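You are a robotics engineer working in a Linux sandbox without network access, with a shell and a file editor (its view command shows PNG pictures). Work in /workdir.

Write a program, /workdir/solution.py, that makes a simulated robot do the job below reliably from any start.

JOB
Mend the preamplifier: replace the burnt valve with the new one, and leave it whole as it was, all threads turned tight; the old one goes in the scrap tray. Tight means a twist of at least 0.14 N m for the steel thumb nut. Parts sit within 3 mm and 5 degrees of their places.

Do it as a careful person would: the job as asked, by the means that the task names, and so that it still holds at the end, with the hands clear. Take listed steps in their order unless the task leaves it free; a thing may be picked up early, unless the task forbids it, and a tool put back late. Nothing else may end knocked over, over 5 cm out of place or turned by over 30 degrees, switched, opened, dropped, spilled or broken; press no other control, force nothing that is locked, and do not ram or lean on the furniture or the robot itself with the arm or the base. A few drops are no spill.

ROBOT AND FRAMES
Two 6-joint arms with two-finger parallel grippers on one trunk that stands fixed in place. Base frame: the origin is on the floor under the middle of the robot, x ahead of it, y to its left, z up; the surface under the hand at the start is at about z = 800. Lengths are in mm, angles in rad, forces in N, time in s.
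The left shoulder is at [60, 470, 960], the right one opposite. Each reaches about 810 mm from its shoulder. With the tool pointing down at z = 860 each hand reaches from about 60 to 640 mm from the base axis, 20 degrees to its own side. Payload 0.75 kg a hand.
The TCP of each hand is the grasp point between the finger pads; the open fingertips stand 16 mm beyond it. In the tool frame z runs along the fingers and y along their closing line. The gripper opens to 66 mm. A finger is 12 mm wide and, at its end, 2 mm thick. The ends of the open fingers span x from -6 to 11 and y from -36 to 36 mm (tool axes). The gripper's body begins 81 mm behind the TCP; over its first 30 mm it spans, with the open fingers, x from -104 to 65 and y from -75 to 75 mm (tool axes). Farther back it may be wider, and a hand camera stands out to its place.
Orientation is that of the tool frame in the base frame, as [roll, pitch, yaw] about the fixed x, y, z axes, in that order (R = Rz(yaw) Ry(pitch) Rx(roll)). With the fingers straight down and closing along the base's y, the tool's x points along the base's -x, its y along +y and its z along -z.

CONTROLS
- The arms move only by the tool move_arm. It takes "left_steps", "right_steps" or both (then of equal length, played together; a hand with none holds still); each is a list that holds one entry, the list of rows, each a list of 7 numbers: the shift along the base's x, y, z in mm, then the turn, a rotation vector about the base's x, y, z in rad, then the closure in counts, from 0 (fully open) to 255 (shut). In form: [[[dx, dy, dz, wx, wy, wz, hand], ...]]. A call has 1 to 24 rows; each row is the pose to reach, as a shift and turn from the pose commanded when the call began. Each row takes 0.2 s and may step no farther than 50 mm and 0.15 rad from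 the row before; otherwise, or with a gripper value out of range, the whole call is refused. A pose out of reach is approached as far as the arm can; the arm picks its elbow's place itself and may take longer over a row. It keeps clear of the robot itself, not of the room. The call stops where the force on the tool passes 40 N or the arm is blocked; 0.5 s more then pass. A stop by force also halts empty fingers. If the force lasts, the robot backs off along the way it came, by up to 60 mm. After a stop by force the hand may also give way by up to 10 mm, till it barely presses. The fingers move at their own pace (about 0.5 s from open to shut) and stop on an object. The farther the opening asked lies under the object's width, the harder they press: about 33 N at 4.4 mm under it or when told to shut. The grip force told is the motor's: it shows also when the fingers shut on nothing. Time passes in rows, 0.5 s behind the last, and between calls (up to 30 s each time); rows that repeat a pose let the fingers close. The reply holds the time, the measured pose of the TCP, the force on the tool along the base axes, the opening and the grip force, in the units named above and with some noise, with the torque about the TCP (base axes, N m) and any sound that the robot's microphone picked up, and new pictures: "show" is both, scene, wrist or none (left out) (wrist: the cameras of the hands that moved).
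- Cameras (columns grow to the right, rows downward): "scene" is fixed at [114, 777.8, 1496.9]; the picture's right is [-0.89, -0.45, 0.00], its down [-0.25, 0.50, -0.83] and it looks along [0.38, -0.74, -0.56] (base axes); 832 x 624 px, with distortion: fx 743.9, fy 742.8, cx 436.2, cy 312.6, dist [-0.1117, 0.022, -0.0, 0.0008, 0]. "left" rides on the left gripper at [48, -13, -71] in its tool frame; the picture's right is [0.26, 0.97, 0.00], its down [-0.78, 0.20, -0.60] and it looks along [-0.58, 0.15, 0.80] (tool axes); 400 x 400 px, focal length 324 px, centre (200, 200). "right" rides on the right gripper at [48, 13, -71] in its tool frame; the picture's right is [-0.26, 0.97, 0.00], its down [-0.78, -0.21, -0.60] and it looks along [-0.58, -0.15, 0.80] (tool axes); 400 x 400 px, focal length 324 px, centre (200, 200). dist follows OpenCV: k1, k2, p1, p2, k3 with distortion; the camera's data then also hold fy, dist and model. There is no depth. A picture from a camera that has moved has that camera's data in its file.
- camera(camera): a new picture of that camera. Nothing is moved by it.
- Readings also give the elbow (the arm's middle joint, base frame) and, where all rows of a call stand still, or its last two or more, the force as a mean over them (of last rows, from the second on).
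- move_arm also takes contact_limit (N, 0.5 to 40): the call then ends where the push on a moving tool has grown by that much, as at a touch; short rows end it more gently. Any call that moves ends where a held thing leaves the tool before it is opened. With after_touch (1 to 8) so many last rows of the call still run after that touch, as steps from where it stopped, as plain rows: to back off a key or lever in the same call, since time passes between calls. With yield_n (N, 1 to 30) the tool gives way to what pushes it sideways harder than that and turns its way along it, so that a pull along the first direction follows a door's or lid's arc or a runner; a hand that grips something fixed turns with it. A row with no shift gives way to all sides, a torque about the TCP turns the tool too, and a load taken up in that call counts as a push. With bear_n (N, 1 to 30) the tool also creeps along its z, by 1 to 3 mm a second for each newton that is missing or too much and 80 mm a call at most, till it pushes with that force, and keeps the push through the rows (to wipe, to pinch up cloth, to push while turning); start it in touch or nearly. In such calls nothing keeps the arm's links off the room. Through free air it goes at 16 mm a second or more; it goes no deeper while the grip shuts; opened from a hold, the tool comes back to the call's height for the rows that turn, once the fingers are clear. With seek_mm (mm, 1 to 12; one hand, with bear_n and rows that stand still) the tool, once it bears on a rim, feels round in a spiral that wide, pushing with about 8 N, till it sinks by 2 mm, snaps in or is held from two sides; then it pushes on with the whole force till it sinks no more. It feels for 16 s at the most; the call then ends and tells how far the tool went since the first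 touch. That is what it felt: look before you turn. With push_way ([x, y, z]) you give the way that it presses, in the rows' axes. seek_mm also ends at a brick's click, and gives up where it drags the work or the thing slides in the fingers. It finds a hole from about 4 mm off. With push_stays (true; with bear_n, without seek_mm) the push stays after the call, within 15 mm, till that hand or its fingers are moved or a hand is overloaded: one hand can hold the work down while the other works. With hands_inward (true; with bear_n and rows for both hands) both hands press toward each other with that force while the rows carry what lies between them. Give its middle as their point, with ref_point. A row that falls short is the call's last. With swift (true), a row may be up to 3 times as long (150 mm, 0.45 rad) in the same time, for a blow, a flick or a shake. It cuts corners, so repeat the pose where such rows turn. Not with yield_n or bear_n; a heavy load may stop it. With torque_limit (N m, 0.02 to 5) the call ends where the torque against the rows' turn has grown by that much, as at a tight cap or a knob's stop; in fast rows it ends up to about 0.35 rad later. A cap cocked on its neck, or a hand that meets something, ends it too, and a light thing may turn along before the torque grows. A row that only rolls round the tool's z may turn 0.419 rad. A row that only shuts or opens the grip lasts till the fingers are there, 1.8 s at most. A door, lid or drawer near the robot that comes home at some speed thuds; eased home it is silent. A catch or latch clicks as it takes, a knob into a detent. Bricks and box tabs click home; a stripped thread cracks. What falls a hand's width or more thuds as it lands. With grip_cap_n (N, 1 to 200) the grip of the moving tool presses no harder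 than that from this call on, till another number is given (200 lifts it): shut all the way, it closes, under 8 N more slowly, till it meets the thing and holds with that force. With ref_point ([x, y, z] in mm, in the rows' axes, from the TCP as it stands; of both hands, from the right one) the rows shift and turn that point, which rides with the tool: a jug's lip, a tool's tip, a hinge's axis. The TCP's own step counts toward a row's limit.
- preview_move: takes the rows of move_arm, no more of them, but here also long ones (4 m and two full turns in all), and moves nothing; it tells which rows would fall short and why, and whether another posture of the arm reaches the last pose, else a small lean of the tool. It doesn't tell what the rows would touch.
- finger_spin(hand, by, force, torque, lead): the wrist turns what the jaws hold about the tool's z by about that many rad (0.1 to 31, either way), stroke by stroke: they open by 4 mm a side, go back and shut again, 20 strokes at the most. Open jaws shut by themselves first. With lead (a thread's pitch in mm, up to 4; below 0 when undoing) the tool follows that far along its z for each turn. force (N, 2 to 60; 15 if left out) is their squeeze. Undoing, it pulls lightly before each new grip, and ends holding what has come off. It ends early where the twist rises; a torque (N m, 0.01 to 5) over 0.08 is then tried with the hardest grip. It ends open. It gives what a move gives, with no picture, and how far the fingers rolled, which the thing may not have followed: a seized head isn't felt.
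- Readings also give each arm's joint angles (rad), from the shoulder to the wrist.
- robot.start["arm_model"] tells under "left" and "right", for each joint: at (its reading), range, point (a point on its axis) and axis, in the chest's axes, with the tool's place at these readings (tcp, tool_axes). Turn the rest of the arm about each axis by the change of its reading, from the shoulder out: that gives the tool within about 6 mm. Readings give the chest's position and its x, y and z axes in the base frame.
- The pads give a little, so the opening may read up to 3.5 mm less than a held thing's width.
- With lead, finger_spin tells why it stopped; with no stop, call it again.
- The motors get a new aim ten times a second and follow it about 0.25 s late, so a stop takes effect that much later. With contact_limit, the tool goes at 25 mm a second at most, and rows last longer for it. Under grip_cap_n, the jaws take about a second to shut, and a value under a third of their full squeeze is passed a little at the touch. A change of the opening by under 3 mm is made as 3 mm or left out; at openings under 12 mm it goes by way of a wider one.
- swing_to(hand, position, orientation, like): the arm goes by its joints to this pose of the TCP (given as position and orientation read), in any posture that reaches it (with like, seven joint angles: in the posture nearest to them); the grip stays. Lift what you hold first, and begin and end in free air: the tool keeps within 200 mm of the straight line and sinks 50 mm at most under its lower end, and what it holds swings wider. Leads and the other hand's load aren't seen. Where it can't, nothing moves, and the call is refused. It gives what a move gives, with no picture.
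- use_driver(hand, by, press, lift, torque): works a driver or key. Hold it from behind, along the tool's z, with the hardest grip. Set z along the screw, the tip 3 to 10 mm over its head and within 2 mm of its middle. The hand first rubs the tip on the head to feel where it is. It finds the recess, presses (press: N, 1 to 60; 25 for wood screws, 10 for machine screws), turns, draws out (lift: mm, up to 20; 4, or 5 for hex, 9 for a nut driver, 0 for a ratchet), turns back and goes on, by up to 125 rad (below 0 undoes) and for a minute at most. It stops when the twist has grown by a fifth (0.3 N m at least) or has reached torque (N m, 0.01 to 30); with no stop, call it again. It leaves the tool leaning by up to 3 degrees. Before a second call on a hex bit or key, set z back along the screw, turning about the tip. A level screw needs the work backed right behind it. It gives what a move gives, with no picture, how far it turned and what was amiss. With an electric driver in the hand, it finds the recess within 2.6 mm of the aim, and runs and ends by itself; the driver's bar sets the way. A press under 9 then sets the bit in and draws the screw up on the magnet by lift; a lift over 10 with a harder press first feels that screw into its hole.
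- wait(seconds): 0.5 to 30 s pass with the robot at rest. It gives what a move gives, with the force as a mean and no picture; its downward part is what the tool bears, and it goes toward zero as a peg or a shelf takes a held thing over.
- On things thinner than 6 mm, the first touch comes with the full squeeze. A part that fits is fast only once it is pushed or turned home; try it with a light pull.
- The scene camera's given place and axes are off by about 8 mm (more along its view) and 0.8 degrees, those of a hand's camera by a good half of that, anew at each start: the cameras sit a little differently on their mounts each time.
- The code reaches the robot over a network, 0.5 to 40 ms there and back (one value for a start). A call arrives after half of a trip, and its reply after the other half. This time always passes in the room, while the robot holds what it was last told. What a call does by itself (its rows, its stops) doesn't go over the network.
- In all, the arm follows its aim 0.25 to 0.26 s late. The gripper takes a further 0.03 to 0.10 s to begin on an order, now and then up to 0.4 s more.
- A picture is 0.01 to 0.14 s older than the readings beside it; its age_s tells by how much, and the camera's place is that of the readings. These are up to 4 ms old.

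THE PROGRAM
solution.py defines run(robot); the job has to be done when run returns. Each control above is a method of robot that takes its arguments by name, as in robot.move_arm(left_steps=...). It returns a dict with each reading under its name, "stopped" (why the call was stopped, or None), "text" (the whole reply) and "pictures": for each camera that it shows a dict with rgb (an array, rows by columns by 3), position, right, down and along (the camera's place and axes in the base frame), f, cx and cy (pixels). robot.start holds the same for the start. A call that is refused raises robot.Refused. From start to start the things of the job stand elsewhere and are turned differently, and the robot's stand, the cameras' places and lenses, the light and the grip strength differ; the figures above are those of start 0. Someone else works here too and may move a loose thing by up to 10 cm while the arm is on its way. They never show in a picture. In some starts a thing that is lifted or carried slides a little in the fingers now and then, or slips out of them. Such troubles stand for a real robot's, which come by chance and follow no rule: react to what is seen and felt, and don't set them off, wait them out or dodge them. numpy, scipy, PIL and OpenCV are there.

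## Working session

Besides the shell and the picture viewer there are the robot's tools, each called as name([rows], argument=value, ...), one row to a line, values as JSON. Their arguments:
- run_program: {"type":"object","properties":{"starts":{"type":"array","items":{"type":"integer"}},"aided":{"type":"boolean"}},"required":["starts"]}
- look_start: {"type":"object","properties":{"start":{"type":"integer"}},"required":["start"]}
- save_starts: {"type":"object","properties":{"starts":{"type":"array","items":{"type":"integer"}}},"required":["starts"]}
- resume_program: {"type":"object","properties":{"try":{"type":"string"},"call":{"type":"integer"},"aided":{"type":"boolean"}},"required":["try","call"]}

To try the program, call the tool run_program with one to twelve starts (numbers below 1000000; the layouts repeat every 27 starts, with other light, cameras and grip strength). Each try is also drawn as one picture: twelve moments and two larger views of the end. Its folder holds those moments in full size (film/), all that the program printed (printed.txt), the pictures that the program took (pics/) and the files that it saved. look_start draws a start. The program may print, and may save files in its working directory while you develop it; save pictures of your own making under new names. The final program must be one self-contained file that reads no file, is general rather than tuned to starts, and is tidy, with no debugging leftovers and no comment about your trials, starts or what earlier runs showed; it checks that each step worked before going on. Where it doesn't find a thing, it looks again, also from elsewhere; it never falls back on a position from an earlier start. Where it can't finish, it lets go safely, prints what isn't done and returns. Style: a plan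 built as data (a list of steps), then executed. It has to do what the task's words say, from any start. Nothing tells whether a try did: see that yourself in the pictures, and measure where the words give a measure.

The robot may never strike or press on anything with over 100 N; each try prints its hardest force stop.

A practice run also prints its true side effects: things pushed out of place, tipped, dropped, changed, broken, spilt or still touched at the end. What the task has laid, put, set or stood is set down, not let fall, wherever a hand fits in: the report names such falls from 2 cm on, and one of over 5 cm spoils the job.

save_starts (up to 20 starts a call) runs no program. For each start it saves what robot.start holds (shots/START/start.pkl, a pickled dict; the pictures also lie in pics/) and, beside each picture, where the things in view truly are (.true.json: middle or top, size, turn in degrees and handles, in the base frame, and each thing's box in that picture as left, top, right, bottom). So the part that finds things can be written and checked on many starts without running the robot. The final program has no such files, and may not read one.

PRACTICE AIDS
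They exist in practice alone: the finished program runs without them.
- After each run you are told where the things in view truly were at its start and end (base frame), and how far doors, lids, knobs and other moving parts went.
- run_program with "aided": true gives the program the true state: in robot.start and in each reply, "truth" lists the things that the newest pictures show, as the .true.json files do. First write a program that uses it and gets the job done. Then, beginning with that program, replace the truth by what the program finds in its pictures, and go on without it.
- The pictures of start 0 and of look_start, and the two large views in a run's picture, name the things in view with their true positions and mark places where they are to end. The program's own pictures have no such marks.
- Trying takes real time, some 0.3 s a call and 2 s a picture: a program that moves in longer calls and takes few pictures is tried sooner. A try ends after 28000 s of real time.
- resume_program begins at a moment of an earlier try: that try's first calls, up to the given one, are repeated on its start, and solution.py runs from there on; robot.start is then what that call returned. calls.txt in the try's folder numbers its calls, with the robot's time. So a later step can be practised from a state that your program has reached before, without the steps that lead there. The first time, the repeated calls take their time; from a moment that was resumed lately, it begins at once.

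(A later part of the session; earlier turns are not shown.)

View /workdir/m094a.png

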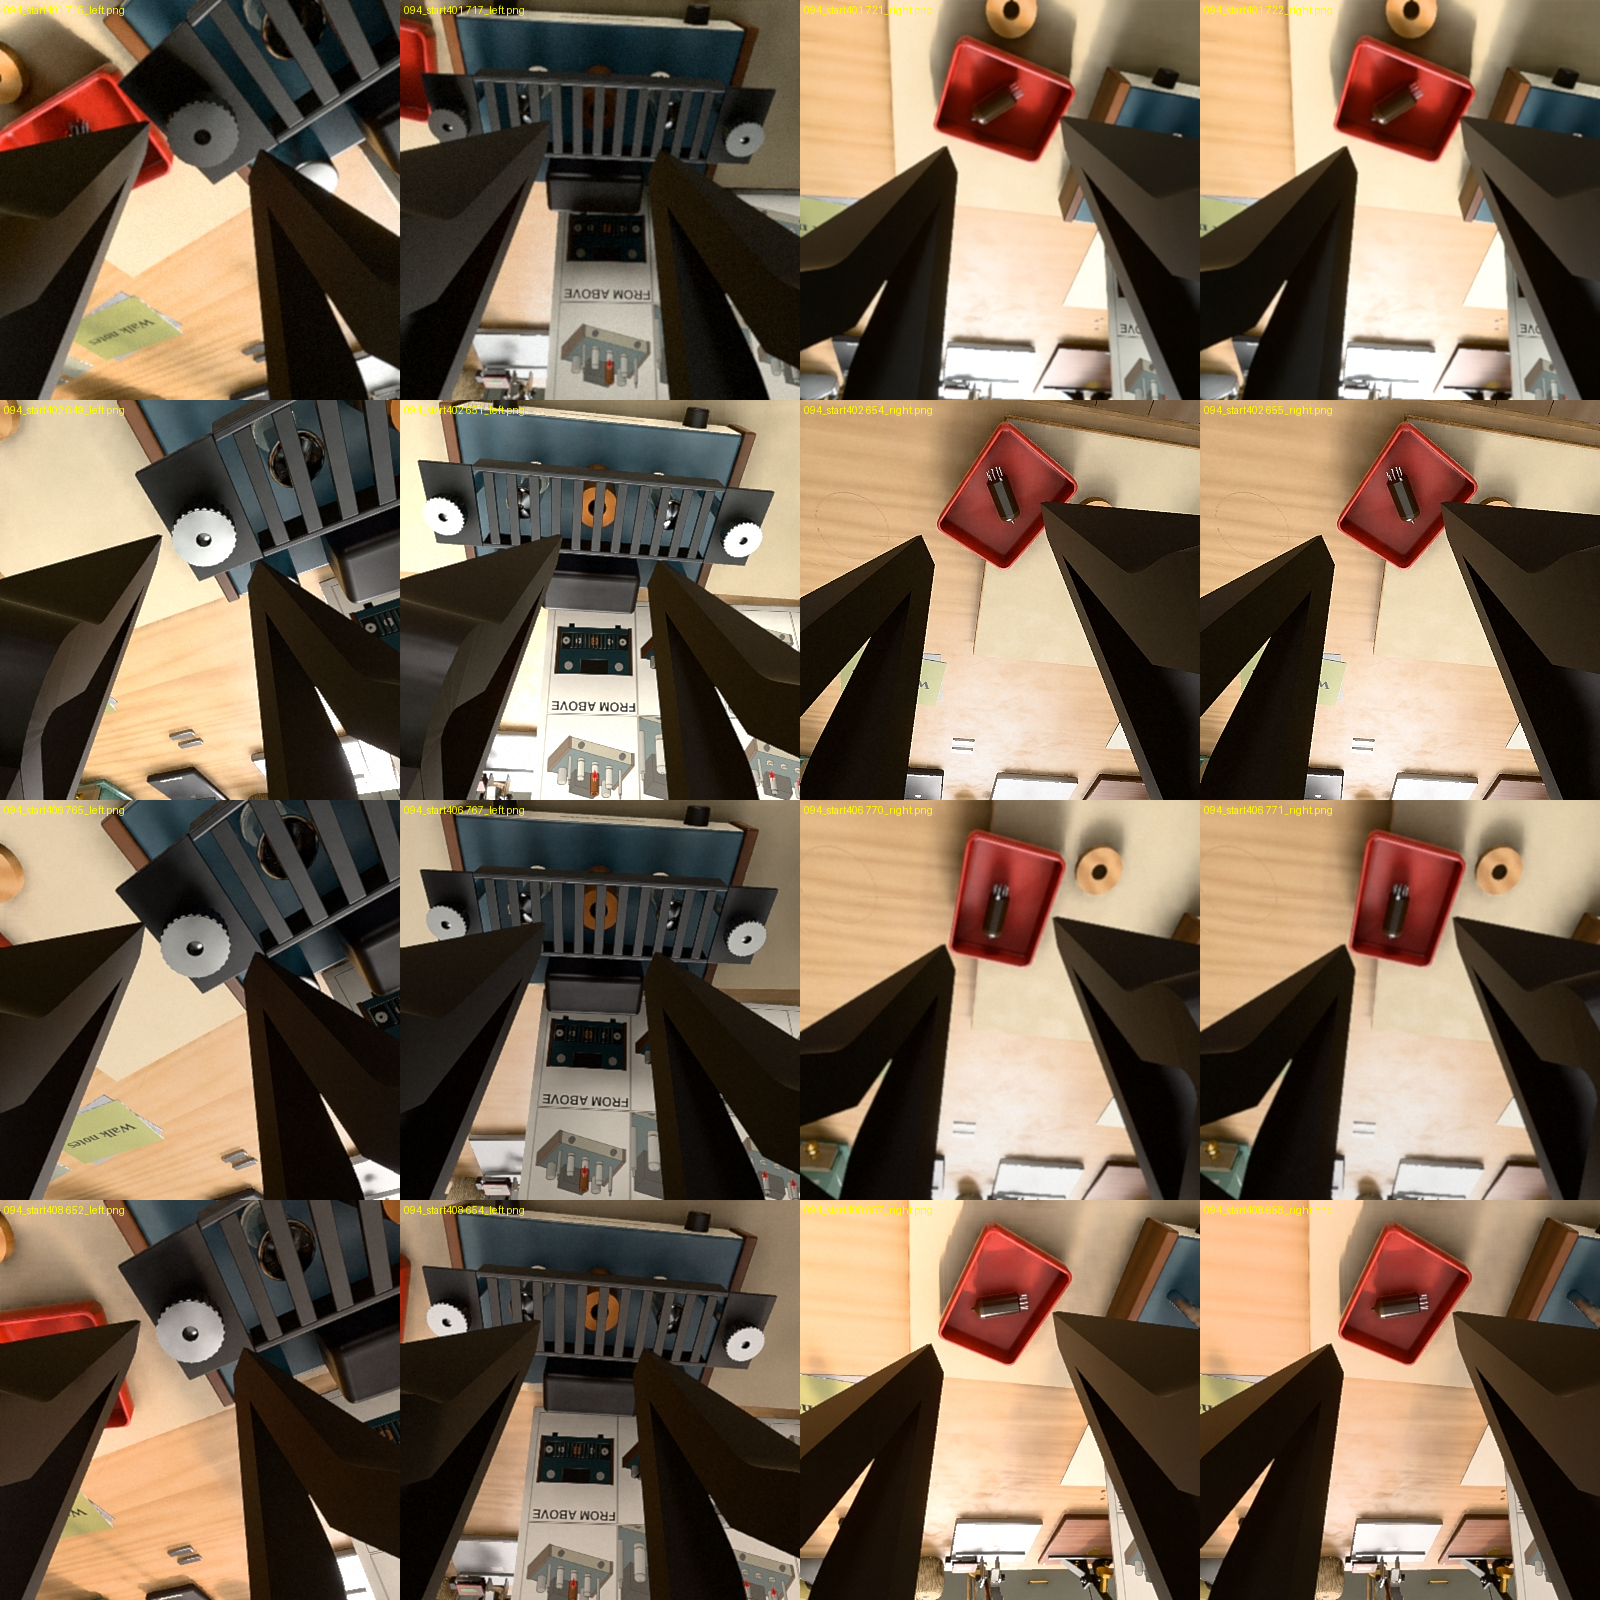

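```bash
cd /workdir && wc -l src/*.py && cat src/50_job.py | sed -n 1,420p
```

```text
  109 src/10_geometry.py
  311 src/20_shapes.py
  357 src/30_vision.py
  404 src/40_arm.py
  772 src/50_job.py
 1953 total
# ---------------------------------------------------------------- the job

TILTS = np.array([0, 2, 4, 6, 8, 10, 13, 16, 20, 25]) * DEG
LAY_TILT = 42 * DEG
# Where parts can be put aside on the board, the best places first; both hands reach the relay spots.
RELAY_SPOTS = [(-95, -110), (-95, -145), (-98, -45), (-98, -10)]
LEFT_SPOTS = [(-62, 185), (-62, 315), (62, 185), (62, 315), (-62, 250), (-105, 220), (-105, 280), (-105, 150)]
SPOTS = {
    "thread": [*LEFT_SPOTS, *RELAY_SPOTS, (20, -220)],
    "plug": [(-95, 50), (-95, 110), *LEFT_SPOTS, *RELAY_SPOTS, (20, -220)],
    "rest": [(5, 250), (35, 250), (-30, 250), (65, 250), (-100, 250), (-105, 20)],
}
# Offsets to try on a seat; wider across the pads, where a part can slide, than along their closing line.
SEARCH = [np.sqrt(k) * np.array([0.95 * np.cos(2.4 * k), 0.5 * np.sin(2.4 * k)]) for k in range(18)]
THREAD, LEAD = 4.8, 0.8 / (2 * np.pi)   # a nut's travel, and its rise per rad
TIGHT = 0.28    # N m as read; the reading may be 0.1 too high


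def holding(kind, tilt=0.0):
    """A part's pose in the tool frame when it stands upright and the hand is tilted."""
    return PINCH @ DOWNWARD @ pose(rotation=turned((0, tilt, 0))) @ upright(z=-kind.pinch)


def holds(kind, tilt):
    """The best grip with the hand tilted so, and then some that need less room or reach."""
    best = holding(kind, tilt)
    if kind.round:
        others = [holding(replace(kind, pinch=part * kind.height), tilt) for part in (0.65, 0.33)]
    else:
        others = [about(PINCH[:3, 3], (roll * DEG, 0, 0)) @ best for roll in (-20, 20, -35, 35)]
    return [best, pose((0, 0, 3)) @ best, *others]


def squared(kind, hold):
    """The hold once the pads have centred the part and set it square."""
    x, _, z = moved(hold, (0, 0, kind.pinch))
    swing = turned((0, -np.arctan2(hold[0, 2], -hold[2, 2]), 0))
    return pose((x, 0, z), swing) @ DOWNWARD @ upright(z=-kind.pinch)


def spins(kind, place):
    """The same place, with a round part spun in each way that leaves its y axis about level."""
    if not kind.round:
        return [place]
    if np.sin(lean_of(place)) < 0.1:
        return [place @ upright(yaw=yaw) for yaw in YAWS]
    level = upright(*place[:3, 3], heading(place[:, 2])) @ pose(rotation=turned((0, lean_of(place), 0)))
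    return [level @ upright(yaw=(half + roll) * DEG) for half in (0, 180) for roll in (0, -11, 11, -22, 22)]


def attitudes(part):
    """The ways in which a part can lie on a level surface; the guard keeps its left end."""
    if not part.kind.round:
        return [part.resting(0, 0, 0, heading(part.place[:, 0]) + turn) for turn in np.arange(-90, 90, 3) * DEG]
    return [part.resting(0, 0, 0, yaw * DEG, lean * DEG)
            for lean in part.kind.leans for yaw in range(0, 360 if lean % 180 else 1, 10)]


class Job:
    def __init__(self, robot):
        self.left, self.right = self.arms = [Arm(robot, "left"), Arm(robot, "right")]
        self.things = things_of_the_job()
        self.busy = list(self.arms)     # arms that are not at rest
        self.tries = 0                  # of the present step; later ones vary their choices

    # Keeping clear.

    def obstacles(self, besides=None):
        return [thing for thing in self.things.values()
                if thing is not besides and thing.state in ("mounted", "placed", "loose")]

    def gaps(self, points, besides=None):
        """How near each point is to each solid."""
        return np.hstack([thing.shape.gaps(moved(inv(thing.place), points)) for thing in self.obstacles(besides)])

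    def best_pose(self, arm, thing, places, hold):
        """Of these places for the thing, the one with most room for the hand, and how cramped that is."""
        hand, choices = hand_points(thing.kind.opening), [(None, np.inf)]
        for place in places:
            tool = place @ inv(hold)
            if lean_of(tool) > 120 * DEG and arm.reaches(raised(tool, thing.kind.draw / 2)):
                gaps = self.gaps(moved(tool, hand), thing).min(0)
                if gaps.min() > 1:
                    body = self.gaps(moved(tool, hand[hand[:, 2] < -50]), thing).min()
                    cramped = (np.maximum(14 - np.r_[gaps, body], 0) ** 2).sum()
                    twisted = (arm.joints_for(tool) ** 2) @ (0, 0, 0, 20, 0, 8) + 500 * tool[2, 1] ** 2
                    choices.append((place, cramped + twisted + 20 * self.tries * RANDOM.random()))
        return min(choices, key=lambda choice: choice[1])

    def best_turn(self, arm, thing, place, hold):
        """The place, turned as suits the hand; None if no turn does. Threads need the wrist mid-range."""
        if thing.kind.fixing == "thread" and thing.is_near_seat(place):
            return self.best_pose(arm, thing, [upright(*place[:3, 3], arm.bearing(place[:3, 3]))], hold)[0]
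        return self.best_pose(arm, thing, spins(thing.kind, place), hold)[0]

    def choose_grip(self, thing, places, arms=None):
        """An arm and a hold that serve at all these places, the hand as upright as can be."""
        for tilt, arm in product(TILTS, arms or self.arms):
            hold = holding(thing.kind, tilt)
            if all(self.best_turn(arm, thing, place, hold) is not None for place in places):
                return arm, hold
        return None, None

    def parking(self, arm, thing, hold, spots=None):
        """A free place on the board for a part held so, as upright as the hand can set it, and its cost."""
        kind, choices = thing.kind, [(None, np.inf)]
        yaws, leans = (YAWS, (0, 8, -8, 90, -90, 180)) if kind.round else ([heading(thing.seat[:, 0])], [0])
        for lean, (rank, spot) in product(leans, enumerate(spots or SPOTS[kind.fixing])):
            attitude, penalty = thing.resting(0, 0, 0, 0, lean * DEG), 40 * rank + 0.5 * lean ** 2
            if penalty + 100 < min(cost for _, cost in choices) and lean_of(attitude @ inv(hold)) > 120 * DEG:
                places = [upright(*spot, BOARD, yaw) @ attitude for yaw in yaws]
                footprint = np.c_[thing.points(places[0])[:, :2], np.full(len(thing.points()), BOARD)]
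                if self.gaps(footprint, self.things["bench"]).min() > 20:
                    place, cramped = self.best_pose(arm, thing, places, hold)
                    choices.append((place, cramped + penalty))
        return min(choices, key=lambda choice: choice[1])

    def travel(self, arm, goal, opening=None):
        """Go to the goal with the other arm at rest; a part is carried over the amplifier as little as can be."""
        for other in self.busy:
            if other is not arm:
                self.rest(other)
        self.busy = [arm]
        if arm.held:
            x, side = arm.held.kind.porch
            near, far = sorted((tool @ arm.hold for tool in (arm.tool(), goal)), key=arm.held.off_seat)
            porch = pose((x, np.clip(far[1, 3], -side, side), near[2, 3]), near[:3, :3])
            if arm.held.off_seat(near) < 20 < arm.held.off_seat(far):
                self.cross(arm, porch @ inv(arm.hold))
        self.cross(arm, goal, opening)

    def cross(self, arm, goal, opening=None):
        """Up, across and down to the goal, no higher than it takes to clear everything."""
        start, points = arm.tool(), hand_points(66)
        if norm(between(goal, start)[:2]) < 8 and norm(between(goal, start)[3:]) < 0.2:
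            return arm.go(goal, opening)
        if arm.held:
            points = np.vstack([points, arm.held.points(arm.hold)])
        for height in np.arange(min(start[2, 3], goal[2, 3], 1130), 1140, 12):
            over = [raised(tool, max(height - tool[2, 3], 0)) for tool in (start, goal)]
            path = arm.line(*over)
            if all(self.gaps(moved(arm.tool(joints), points)).min() > 20 for joints in path):
                break
        if height > start[2, 3] + 3:
            up = arm.line(start, over[0])
            path = up + up[-1:] + path
        if height > goal[2, 3] + 3:
            path = path + path[-1:] + arm.line(over[1], goal)
        return arm.follow(path, opening)

    def rest(self, arm):
        self.cross(arm, arm.base @ upright(300, 440 * arm.sign, 1130) @ DOWNWARD)

    # Finding things.

    def assembly(self):
        shape = Shape()
        for thing in self.things.values():
            if thing.state in ("mounted", "placed"):
                shape.include(thing.shape, thing.place)
        return shape

    def viewpoint(self, arm, target, distance, yaw):
        """A pose, clear of everything, that shows the target in a part of the picture that the hand leaves free."""
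        while True:
            in_view = moved(arm.mount, distance * np.array((-0.34, -0.35, 1) if arm.held else (0, -0.3, 1)))
            tool = arm.within_reach(upright(*target, yaw) @ DOWNWARD @ pose(-in_view), np.array(target, float))
            if distance > 330 or self.gaps(moved(tool, hand_points(66))).min() > 20:
                return tool
            distance += 10

    def needed(self):
        """The share of the amplifier's edges that a view must show; a stray guard may hide many."""
        return SURE - max(0.03 * self.tries, 0.16 * (self.things["guard"].state in ("lost", "fallen")))

    def look(self, arm, wide=False, strict=True):
        """Take a picture and correct the arm by what it shows of the amplifier."""
        view = arm.picture()
        shape = self.assembly()
        in_view = Outline(view, shape, arm.camera()).count
        if (wide or in_view > 40) and not arm.sight(view, shape, self.needed(), wide):
            if strict and (wide or in_view > 200):
                arm.loosen(4, 1.5 * DEG)
                if not arm.sight(view, shape, self.needed(), wide=True):
                    raise Mishap("the amplifier is not where it was")
        return view

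    def find_amplifier(self, arm):
        """Search from high up, at one station after another, until the amplifier is recognised."""
        for station in (None, (280, 200), (280, 0), (380, 300), (380, 100), (200, 350)):
            if station:
                arm.go(arm.base @ upright(*station, 1130) @ DOWNWARD)
            view = arm.picture()
            for place in blue_patches(view, inv(arm.base) @ arm.camera()):
                before, arm.base = arm.base, inv(place)
                if arm.sight(view, self.assembly(), self.needed(), wide=True):
                    return
                arm.base = before
        raise Mishap("the amplifier is nowhere to be seen")

    def survey(self, arm):
        """See anew where the amplifier is; if it has moved, the loose things have stayed behind."""
        self.travel(arm, self.viewpoint(arm, (10, 40 * min(arm.sign, 0), 880), 260, arm.bearing(np.zeros(3)) / 3))
        before = arm.base
        arm.loosen(3, DEG)
        try:
            self.look(arm, wide=True)
        except Mishap:
            arm.loosen(15, 3 * DEG)
            self.find_amplifier(arm)
        shift = arm.base @ inv(before)
        for thing in self.things.values():
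            if thing.state in ("loose", "lost", "fallen"):
                thing.place = upright(*moved(shift, (0, 0, BOARD))[:2], 0, heading(shift[:, 0])) @ thing.place
        for other in self.arms:
            if other is not arm:
                other.base = shift @ other.base
                other.loosen(1.5, 0.5 * DEG)

    def find_tray(self, arm):
        tray = self.things.get("tray")
        targets = [tuple(tray.place[:2, 3])] if tray else []
        targets += [(0, -230), (-60, -300), (80, -220), (0, -380), (-80, -150)]
        for _ in range(8):
            target = (*targets.pop(0), BOARD + 20)
            self.travel(arm, self.viewpoint(arm, target, 300, arm.bearing(target) / 2))
            place, whole = red_tray(self.look(arm), arm.camera())
            if whole:
                self.things["tray"] = Thing("tray", tray_shape(), place)
                return self.things["tray"]
            if place is not None and norm(place[:2, 3] - target[:2]) > 20:
                targets.insert(0, tuple(place[:2, 3]))
            if not targets:
                break
        raise Mishap("the scrap tray is nowhere to be seen")

    def spot(self, arm, view, thing):
        """Correct a part's place by the view; a part that is not seen about there is lost."""
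        tilt = (3 if thing.state == "fallen" else 0.1) * DEG
        fit = fit_part(view, thing, arm.camera(), thing.place, 24, tilt=tilt)
        if fit.support < 0.5:
            fit = max(fit, fit_part(view, thing, arm.camera(), thing.place, 60, tilt=tilt), key=Fit.merit)
        if fit.support < 0.35:
            thing.state = "lost"
            raise Mishap(f"the {thing.name} is not where it was")
        thing.place = fit.frame

    def level(self, points):
        """The height of the uppermost surface at each point."""
        return np.max([thing.place[2, 3] + thing.shape.tops(moved(inv(thing.place), points))
                       for thing in self.obstacles()], 0)

    def ground(self, part):
        """Points of the surfaces round a part's last place on which it could have come to rest."""
        xs, ys = np.arange(-160, 133, 2.5), np.arange(-300, 300, 2.5) + part.place[1, 3]
        points = np.array(list(product(xs, ys, [0])))
        points[:, 2] = self.level(points)
        points = points[(points[:, 2] >= TABLE - 5) & (moved(inv(self.left.base), points)[:, 0] > 230)]
        if part.kind.fixing == "plug":      # what lies in the tray is scrap
            points = points[(np.abs(moved(inv(self.things["tray"].place), points)[:, :2]) > (55, 42)).any(1)]
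        return points[self.gaps(points + (0, 0, 14), self.things["holder"]).min(1) > 5]

    def in_sight(self, view, camera, points):
        """Which points the view shows, with nothing known in front of them."""
        shown = view.shows(view.project(camera, points), 12)
        for thing in self.obstacles():
            local = inv(thing.place)
            shown[shown] = ~thing.shape.hides(moved(local, points[shown]), moved(local, camera[:3, 3]), -3.5)
        return shown

    def look_at(self, target, distance, turn):
        """A view of the target, by the arm that is nearer to it, the hand turned so far from its bearing."""
        arm = min(self.arms, key=lambda arm: norm(moved(arm.base, arm.shoulder) - target) - 40 * (arm in self.busy))
        self.travel(arm, self.viewpoint(arm, target, distance, arm.bearing(target) + turn), 66)
        return self.look(arm, strict=False), arm.camera()

    def explain(self, shots, part, guess):
        """A part's pose near the guess: square on the surface under it, unless the views speak against that."""
        free = fit_jointly(shots, part, guess)
        fits, middle = [replace(free, least=free.least - 0.1)], part.middle(free.frame)
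        square = part.settled(free.frame, self.level(middle[None])[0])
        if norm(part.middle(square) - middle) < 12:
            fits.append(fit_jointly(shots, part, square, 0.1, 0.1 * DEG))
        return max(fits, key=lambda fit: fit.least)

    def confirm(self, part, place, *others):
        """Look closely from three sides; True if the part is at one of these places, either way up."""
        fits, shots = [Fit(guess) for guess in (place, *others)], []
        fits += [Fit(part.flipped(fit.frame)) for fit in fits if part.kind.round]
        for turn in np.array([0, -100, 100, -50, 50, 150]) * DEG:
            middle = part.middle(fits[0].frame)
            view, camera = self.look_at(middle, 150 if part.kind.round else 250, turn)
            if not part.kind.round or part.is_near_seat(place) or self.in_sight(view, camera, middle[None] + (0, 0, 6)):
                shots.append((view, camera))
                fits = sorted((self.explain(shots, part, fit.frame) for fit in fits), key=lambda fit: -fit.least)[:4]
                if fits[0].least < 0.27 or len(shots) == 3:
                    break
        if len(shots) > 1 and fits[0].least > (0.38 if part.kind.round else 0.48):
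            part.place = fits[0].frame
            part.state = "placed" if part.is_near_seat(part.place) else "fallen"
        return part.state != "lost"

    def find_tumbled(self, guard):
        """Look from three sides for the guard, which may hang on a stud or lean on something."""
        around = guard.place[:2, 3] + RANDOM.normal(size=2) * 10 * self.tries
        shots = [self.look_at(np.array([*around, 880]), 290, turn * DEG) for turn in (0, 70, -70)]
        fit = fit_tumbled(shots, guard, around)
        return fit.least > 0.4 and self.confirm(guard, fit.frame)

    def search(self, part):
        """Look for a lost part where it is most likely to be, then further afield and from other sides."""
        last, ground = part.middle(part.place), self.ground(part)
        if not part.kind.round and self.find_tumbled(part):
            return
        if part.kind.round and part.off_seat(part.place) < 50 and self.confirm(part, raised(part.seat, 4)):
            return
        chance, ruled_out = np.exp(-norm(ground[:, :2] - last[:2], axis=1) / 60), []
        targets = RANDOM.choice(ground[:, :2], 300)
        around = np.array([norm(ground[:, :2] - target, axis=1) < 65 for target in targets])
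        for turn in np.tile((0, 90, -90), 5) * DEG:
            best = np.argmax(around @ chance)
            view, camera = self.look_at(np.array([*targets[best], 850]), 220 if part.kind.round else 310, turn)
            shown = self.in_sight(view, camera, ground + (0, 0, 14))
            chance *= np.where(shown, 0.1, 1) * np.where(around[best], 0.6, 1)
            places = likely_places(view, part, camera, attitudes(part), ground[shown])
            fits = [fit_part(view, part, camera, place, 4, tilt=4 * DEG) for place in places]
            fits.sort(key=lambda fit: -fit.least * fit.count ** 0.25)
            for fit in fits[:8]:
                middle = part.middle(fit.frame)
                if fit.least > 0.36 and all(norm(middle - other) > 8 for other in ruled_out):
                    nearby = [other.frame for other in fits if norm(part.middle(other.frame) - middle) < 12]
                    if self.confirm(part, *nearby[:6]):
                        return
                    ruled_out.append(middle)
        raise Mishap(f"the {part.name} is nowhere to be seen")

    # Handling.

    def take(self, arm, thing, hold):
        """Come round the thing with open fingers, looking twice on the way."""
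        kind = thing.kind
        planned = self.best_turn(arm, thing, thing.place, hold)
        if planned is None:
            raise Mishap(f"the hand has no room at the {thing.name}")
        thing.place = planned

        def grip_pose(back=0):
            return thing.place @ inv(hold) @ pose((0, 0, -back))

        clear = 23 - thing.points(hold)[:, 2].min()
        for back, opening in ((clear + 35, 66), (clear, kind.opening)):
            self.travel(arm, grip_pose(back), opening)
            view = self.look(arm)
            if thing.state != "mounted":
                self.spot(arm, view, thing)
        if norm(between(thing.place, planned)[:3]) > 15:
            raise Mishap(f"the {thing.name} has been moved")
        arm.trim(grip_pose(clear), tolerance=1.2, tries=2)
        arm.go(grip_pose(3))
        arm.trim(grip_pose(), tolerance=0.5 if kind.fixing == "plug" else 0.7,
                 yaw_tolerance=(3 if kind.round else 0.5) * DEG)
        arm.relax()

    def shut(self, arm, thing):
        """Grip the thing, and note how it lies in the hand."""
        arm.grip(0)
        if not arm.grips(thing):
            raise Mishap(f"the fingers missed the {thing.name}")
        arm.hold = squared(thing.kind, inv(arm.tool()) @ thing.place)

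    def lift(self, arm, thing):
        arm.held, thing.state = thing, "held"
        now = arm.tool() @ arm.hold
        arm.go(raised(arm.tool(), max(thing.place[2, 3] + thing.kind.draw + 10 - now[2, 3], 10)))
        if not arm.grips(thing):
            raise Mishap(f"the {thing.name} did not come along")

    def release(self, arm, thing, place, state):
        """Open the fingers without a jerk and rise clear of the thing."""
        arm.relax()
        arm.grip(thing.kind.opening)
        arm.held, thing.place, thing.state = None, place, state
        arm.go(raised(arm.tool(), thing.points(place)[:, 2].max() + 20 - (arm.tool() @ PINCH)[2, 3]))

    def set_down(self, arm, thing, spots=None):
        """Put the held part aside on the board, and see that it stays there."""
        place, _ = self.parking(arm, thing, arm.hold, spots)
        if place is None:
            raise Mishap(f"there is no room for the {thing.name}")
        self.travel(arm, raised(place, 16) @ inv(arm.hold))
        self.look(arm)
        arm.go(raised(place, 5) @ inv(arm.hold))
        arm.trim(raised(place, 4) @ inv(arm.hold), arm.hold, tolerance=1, tries=2)
        arm.go(raised(place, -3) @ inv(arm.hold))
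        place = thing.settled(arm.tool() @ arm.hold, BOARD)
        self.release(arm, thing, place, "fallen" if lean_of(place) > 1 else "loose")
        self.spot(arm, self.look(arm), thing)

    def rescue_grip(self, thing):
        """The arm and the hold that take a part however it lies, and can set it down most nearly upright."""
        lean, choices = lean_of(thing.place) * thing.kind.round, []
        for arm, way, tilt in product(self.arms, (1, -1), (0, 15, -15, 30, -30, 37, -37, 44, -44, 49, -49)):
            for rank, hold in enumerate(holds(thing.kind, way * lean + tilt * DEG)):
                _, cramped = self.best_pose(arm, thing, spins(thing.kind, thing.place), hold)
                cost = cramped + 0.02 * tilt ** 2 + 100 * rank
                if cost < min((choice[0] for choice in choices), default=np.inf):
                    choices.append((cost + self.parking(arm, thing, squared(thing.kind, hold))[1], arm, hold))
        cost, arm, hold = min(choices, key=lambda choice: choice[0], default=(np.inf, None, None))
        if cost == np.inf:
            raise Mishap(f"no hand can get at the {thing.name}")
        return arm, hold

    def stand_up(self, thing):
        """Move a fallen part to the open board, and see anew how it lies there."""
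        arm, hold = self.rescue_grip(thing)
        self.remove(arm, thing, hold)
        self.set_down(arm, thing)
        thing.state = "lost"
        self.confirm(thing, thing.place)
```

```bash
cd /workdir && sed -n 420,772p src/50_job.py
```

```text
    @staticmethod
    def swing_of(hold):
        """Half a stroke on a nut; a hand that has to lean makes shorter ones."""
        return np.pi / 2 if (inv(PINCH) @ hold)[2, 2] < -np.cos(5 * DEG) else np.pi / 3

    def regrip(self, arm, nut, hold, angle, with_look):
        """Open, turn the wrist to that angle and centre the pads on the nut."""
        stopped = arm.roll(angle - arm.sign * arm.joints[5], NUT.opening, arm.slack_aim() + arm.pulling(2))
        if stopped:
            raise Mishap(stopped)
        if with_look:
            arm.loosen(0.7, 0.2 * DEG)
            self.look(arm, strict=False)
        square = upright(*nut.place[:3, 3], arm.bearing(nut.place[:3, 3])) @ inv(hold)
        goal = square @ PINCH @ upright(yaw=-angle) @ inv(PINCH)
        for tolerance in (1.2, 1.6, 1.8):
            arm.trim(goal, tolerance=tolerance, yaw_tolerance=1, tries=4)
            if norm(between(goal @ PINCH, arm.tool() @ PINCH)[:3]) < 3.4:
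                return
        raise Mishap(f"the fingers do not get round the {nut.name}")

    def work_nut(self, arm, nut, angle, **options):
        """Grip the nut and turn it; returns whether it resists being screwed on."""
        before = arm.joints[5]
        stopped = arm.roll(angle, 0, arm.slack_aim() + arm.pulling(-3), **options)  # else the pads climb
        if stopped and "torque" not in stopped:
            raise Mishap(stopped)
        if not arm.grips(nut):
            raise Mishap(f"the fingers lost the {nut.name}")
        rise = nut.place[2, 3] - nut.seat[2, 3] + arm.sign * (arm.joints[5] - before) * LEAD
        nut.place = raised(nut.seat, np.clip(rise, 0, THREAD))
        return bool(stopped) or arm.twist() > 0.2

    def unscrew(self, arm, nut, hold):
        """Stroke by stroke, until a light pull lifts the nut off its stud."""
        swing = self.swing_of(hold)
        for stroke in range(int(12 * np.pi / swing)):
            if nut.place[2, 3] > nut.seat[2, 3] + THREAD - 0.1 or nut.state == "placed" and not stroke:
                self.shut(arm, nut)
                if self.comes_up(arm):
                    return
            self.regrip(arm, nut, hold, -swing, stroke % 4 == 2)
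            self.work_nut(arm, nut, 2 * swing, torque_limit=0.3)
        raise Mishap(f"the {nut.name} does not come off")

    def comes_up(self, arm):
        """Whether what is gripped follows a light pull."""
        slack, height = arm.slack_aim(), arm.tool()[2, 3]
        for force in range(8, 20, 2):
            arm.pull(slack, force)
            if arm.lifting() > 9.5:
                break
            if arm.tool()[2, 3] > height + 7:
                return True
        arm.pull(slack, 0)
        return False

    def unplug(self, arm, thing):
        """Pull straight up, harder and harder, until the part comes out of its socket."""
        slack, height = arm.slack_aim(), arm.tool()[2, 3]
        for force in range(8, 44, 2):
            arm.pull(slack, force)
            if arm.heard("pop") or arm.tool()[2, 3] > height + 8 and arm.lifting() < 9:
                return
        arm.pull(slack, 0)
        raise Mishap(f"the {thing.name} does not come out")

    def remove(self, arm, thing, hold):
        """Take a part off the amplifier, or a loose one off the board."""
        fixing = thing.kind.fixing if thing.state in ("mounted", "placed") else None
        self.take(arm, thing, hold)
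        if fixing == "thread":
            self.unscrew(arm, thing, hold)
        else:
            self.shut(arm, thing)
        if fixing == "plug":
            self.unplug(arm, thing)
        for other in self.arms if fixing else ():
            other.loosen(1, 0.4 * DEG)
        self.lift(arm, thing)

    def hover(self, arm, thing):
        """Bring the held part just over the mouth of its seat; returns the seat, turned to suit the hand."""
        kind, seat = thing.kind, self.best_turn(arm, thing, thing.seat, arm.hold)
        if seat is None:
            raise Mishap(f"the {thing.name} sits badly in the hand")
        for rise in (30, 14):
            self.travel(arm, raised(seat, kind.draw + rise) @ inv(arm.hold))
            self.look(arm)
        if kind.draw > kind.mouth + 10:
            arm.trim(raised(seat, kind.draw + 8) @ inv(arm.hold), arm.hold)
        arm.go(raised(seat, kind.mouth + 7) @ inv(arm.hold))
        return seat

    def touch(self, arm, thing, mouth):
        """Set the held part down there with a light push; returns how far above it it rests."""
        arm.trim(mouth @ inv(arm.hold), arm.hold, 0.55, 4, (3 if thing.kind.round else 0.3) * DEG, 6)
        arm.land(self.height_over(arm, mouth) + 2)
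        for _ in range(3):
            height = self.height_over(arm, mouth)
            arm.pull(arm.slack_aim(), -9)
            if self.height_over(arm, mouth) > height - 1.5:
                break
        return self.height_over(arm, mouth)

    def enter(self, arm, thing):
        """Touch down on the seat, further and further from its middle, until the part sinks in."""
        kind, mouth = thing.kind, raised(self.hover(arm, thing), thing.kind.mouth)
        if kind.rim:    # the camera tells distance poorly, so feel how high the rim is
            error = self.touch(arm, thing, mouth @ pose((0, kind.rim, 0)))
            if abs(error) > 8:
                raise Mishap(f"the {thing.name} does not meet its seat")
            arm.hold = inv(arm.tool()) @ raised(arm.tool() @ arm.hold, -error)
            arm.go(raised(mouth @ pose((0, kind.rim, 0)), 6) @ inv(arm.hold))
        for x, y in SEARCH:
            if self.touch(arm, thing, mouth @ pose((x, y, 0))) < -kind.sink:
                return
            arm.go(raised(mouth @ pose((x, y, 0)), 6) @ inv(arm.hold))
        raise Mishap(f"the {thing.name} does not go onto its seat")

    @staticmethod
    def height_over(arm, place):
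        return (arm.tool() @ arm.hold)[2, 3] - place[2, 3]

    def push_home(self, arm, forces, travel):
        """Push straight down, harder and harder; True once a snap is heard."""
        slack, height = arm.slack_aim(), arm.tool()[2, 3]
        for force in forces:
            if arm.heard("snap") or arm.tool()[2, 3] < height - travel:
                break
            arm.pull(slack, -force)
        return arm.heard("snap")

    def press_on_top(self, thing):
        """Press a part home with the fingertips; they bear more that way than the pads' friction does."""
        arm, hold = self.choose_grip(thing, [thing.place])
        place = self.best_turn(arm, thing, thing.place, hold)
        touch = raised(place, thing.kind.crown - thing.kind.pinch + 7) @ inv(hold)
        self.travel(arm, raised(touch, 25), 0.63 * thing.kind.width)
        self.look(arm)
        arm.go(raised(touch, 8))
        arm.trim(touch, above=4)
        arm.land(arm.tool()[2, 3] - touch[2, 3] + 2)
        snapped = self.push_home(arm, range(10, 40, 3), 10)
        arm.relax()
        arm.go(raised(touch, 30))
        return snapped

    def settle(self, arm, thing, height):
        """Let a part down on its studs, to that height over its seat."""
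        for _ in range(3):
            if self.height_over(arm, thing.seat) > height + 1:
                arm.pull(arm.slack_aim(), -9)
        if self.height_over(arm, thing.seat) > height + 2.5:
            raise Mishap(f"the {thing.name} catches on the way down")

    def screw_down(self, arm, nut, hold):
        """Run the nut down stroke by stroke, slowly near its seat, and tighten it where it resists."""
        swing = self.swing_of(hold)
        for stroke in range(int(12 * np.pi / swing)):
            self.regrip(arm, nut, hold, swing, stroke % 4 == 2)
            if nut.place[2, 3] > nut.seat[2, 3] + 1:
                resists = self.work_nut(arm, nut, -2 * swing, torque_limit=0.14)
            else:   # short turns first, as the torque limit misses a resistance that is there from the start
                turns = [0.12] * 4 + [swing - 0.24] * 2
                resists = any(self.work_nut(arm, nut, -turn, pace=0.08, torque_limit=0.14) for turn in turns)
            if resists and self.tighten(arm, nut, hold):
                return
        raise Mishap(f"the {nut.name} does not run down its thread")

    def tighten(self, arm, nut, hold):
        """Take a fresh grip and turn by small steps; True once the nut resists enough, twice in a row."""
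        self.regrip(arm, nut, hold, 0, True)
        arm.move([arm.slack_aim() + arm.pulling(-3)], 0)
        twists = [0]
        while abs(arm.joints[5]) < 0.7 and arm.grips(nut) and len(twists) < 60:
            arm.roll(-COMPLIANCE[5] * np.clip(TIGHT + 0.06 - twists[-1], 0.02, 0.3), 0)
            twists.append(arm.twist())
            if min(twists[-2:]) > TIGHT:
                return True
        return False

    # The steps of the plan. Each starts from the state that things are in, so it can be repeated.

    def find_work(self, amplifier):
        for arm in self.arms:
            arm.fit_mount()
        self.right.go(self.right.base @ upright(300, -440, 1130) @ DOWNWARD)
        self.busy = [self.left]
        self.find_amplifier(self.left)
        for distance, yaw in ((270, 10), (210, -70), (200, 60)):
            self.travel(self.left, self.viewpoint(self.left, (10, 0, 880), distance, yaw * DEG))
            self.look(self.left, wide=True)
        self.right.base = self.left.base
        self.things["stand"] = Thing("stand", stand_shape(), self.left.base)
        for distance, yaw in ((300, 20), (240, 80)):
            self.travel(self.right, self.viewpoint(self.right, (0, -50, 880), distance, yaw * DEG))
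            self.look(self.right, wide=True)
        self.find_tray(self.right)

    def fetch(self, thing, goals, arms=None):
        """Have the part in a hand that can also take it to the goals; returns that arm."""
        for _ in range(8):
            arm = next((arm for arm in self.arms if arm.held is thing), None)
            if arm:
                if (arm in (arms or self.arms) and lean_of(arm.hold) > 145 * DEG
                        and all(self.best_turn(arm, thing, goal, arm.hold) is not None for goal in goals)):
                    return arm
                self.set_down(arm, thing, RELAY_SPOTS if arms else None)
            elif thing.state == "lost":
                self.search(thing)
            elif thing.kind.round and lean_of(thing.place) > 10 * DEG:
                self.stand_up(thing)
            else:
                helpers = [self.left] if arms and thing.state == "mounted" else []
                arm, hold = self.choose_grip(thing, [thing.place, *goals], arms and arms + helpers)
                if arm is None:
                    arm, hold = self.choose_grip(thing, [thing.place])
                if arm is None:
                    self.stand_up(thing)
                else:
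                    self.remove(arm, thing, hold)
        raise Mishap(f"the {thing.name} cannot be got into a fit hand")

    def take_off(self, part):
        if part.state != "loose":
            self.set_down(self.fetch(part, []), part)

    def tray_is_filled(self):
        self.find_tray(self.right)
        return share_covered(self.look(self.right), self.right.camera(), self.things["tray"]) > 0.07

    def scrap(self, valve):
        if valve.state not in ("lost", "scrapped") or not self.tray_is_filled():
            valve.state = "lost" if valve.state == "scrapped" else valve.state
            arm = self.fetch(valve, [], [self.right])
            x, y = self.find_tray(arm).place[:2, 3]
            places = [valve.resting(x, y, BOARD + 9, yaw, lean) for yaw in YAWS for lean in (-LAY_TILT, LAY_TILT)]
            place, _ = self.best_pose(arm, valve, places, arm.hold)
            if place is None:
                raise Mishap("the hand has no room over the tray")
            self.travel(arm, raised(place, 35) @ inv(arm.hold))
            arm.go(place @ inv(arm.hold))
            self.release(arm, valve, place, "scrapped")
            if not self.tray_is_filled():
                raise Mishap(f"the {valve.name} is not in the tray")
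        valve.state = "scrapped"

    def put_on(self, part):
        if part.state != "mounted":
            {"plug": self.plug_in, "rest": self.lay_on, "thread": self.screw_on}[part.kind.fixing](part)
        for arm in self.arms:
            arm.loosen(1, 0.4 * DEG)

    def plug_in(self, part):
        arm = self.fetch(part, [part.seat])
        self.enter(arm, part)
        snapped = self.push_home(arm, range(10, 24, 2), self.height_over(arm, part.seat) + 2)
        self.release(arm, part, part.seat, "mounted" if snapped else "placed")
        if not snapped and not self.press_on_top(part):
            raise Mishap(f"the {part.name} does not snap in")
        part.state = "mounted"

    def lay_on(self, part):
        arm = self.fetch(part, [part.seat])
        self.enter(arm, part)
        self.settle(arm, part, 0)
        self.release(arm, part, part.seat, "mounted")

    def screw_on(self, nut):
        if nut.state == "placed" and self.tries != 3:     # if that keeps failing, take it off and start afresh
            arm, hold = self.choose_grip(nut, [nut.place])
            self.take(arm, nut, hold)
            nut.place = nut.seat
        else:
            arm = self.fetch(nut, [nut.seat])
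            self.enter(arm, nut)
            self.settle(arm, nut, THREAD)
            if self.height_over(arm, nut.seat) < THREAD - 2.7:
                arm.hold = nut.flipped(arm.hold)
                raise Mishap(f"the thread does not catch, so the {nut.name} is upside down")
            hold, arm.held, nut.place, nut.state = arm.hold, None, raised(nut.seat, THREAD), "placed"
            self.work_nut(arm, nut, -self.swing_of(hold))
        self.screw_down(arm, nut, hold)
        self.release(arm, nut, nut.seat, "placed")
        if rise_seen(self.look(arm), nut, arm.camera()) > 3:
            raise Mishap(f"the {nut.name} binds before it is down")
        nut.state = "mounted"

    def inspect(self, amplifier):
        """See that the amplifier looks whole and the old valve is still in the tray; get the hands clear."""
        self.survey(self.left)
        self.scrap(self.things["burnt valve"])
        for arm in self.busy:
            self.rest(arm)

    # When something goes wrong.

    def back_off(self, arm):
        """Let go of anything that is not being carried, and rise clear of the work."""
        arm.relax()
        if arm.held and not arm.grips(arm.held):
            arm.held.place, arm.held.state, arm.held = arm.tool() @ arm.hold, "lost", None
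        if not arm.held:
            arm.grip(min(max(arm.opening, arm.width + 12), 66))
        arm.go(raised(arm.tool(), np.clip(1030 - arm.tool()[2, 3], 0, 80)))

    def attempt(self, action, name):
        """Carry out one step of the plan, beginning it anew after a mishap."""
        for self.tries in range(ATTEMPTS):
            try:
                if self.tries and "tray" in self.things:
                    self.back_off(self.busy[0])
                    self.survey(self.busy[0])
                getattr(self, action)(self.things[name])
                return True
            except (Mishap, ValueError, cv2.error) as mishap:   # the latter two: a picture showed too little to go by
                print(f"{action} {name}: {mishap}")
        return False

    def give_up(self):
        """Set down whatever is carried and get the hands clear."""
        for arm in self.busy:
            try:
                self.back_off(arm)
                if arm.held:
                    self.set_down(arm, arm.held)
                self.rest(arm)
            except Mishap as mishap:
                print(f"Could not tidy up: {mishap}")


def execute(job, steps):
    """Work through the steps; returns those that are left undone."""
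    steps, detours = list(steps), dict(DETOURS)
    while steps:
        if job.attempt(*steps[0]):
            steps.pop(0)
        elif steps[0] in detours and job.things[steps[0][1]].state in ("lost", "fallen"):
            steps = detours.pop(steps[0]) + steps
        else:
            job.give_up()
            break
    return steps


def run(robot):
    undone = execute(Job(robot), PLAN)
    if undone:
        print("Not done:", ", ".join(f"{action} {name}" for action, name in undone))
    else:
        print("The preamplifier is mended.")
```

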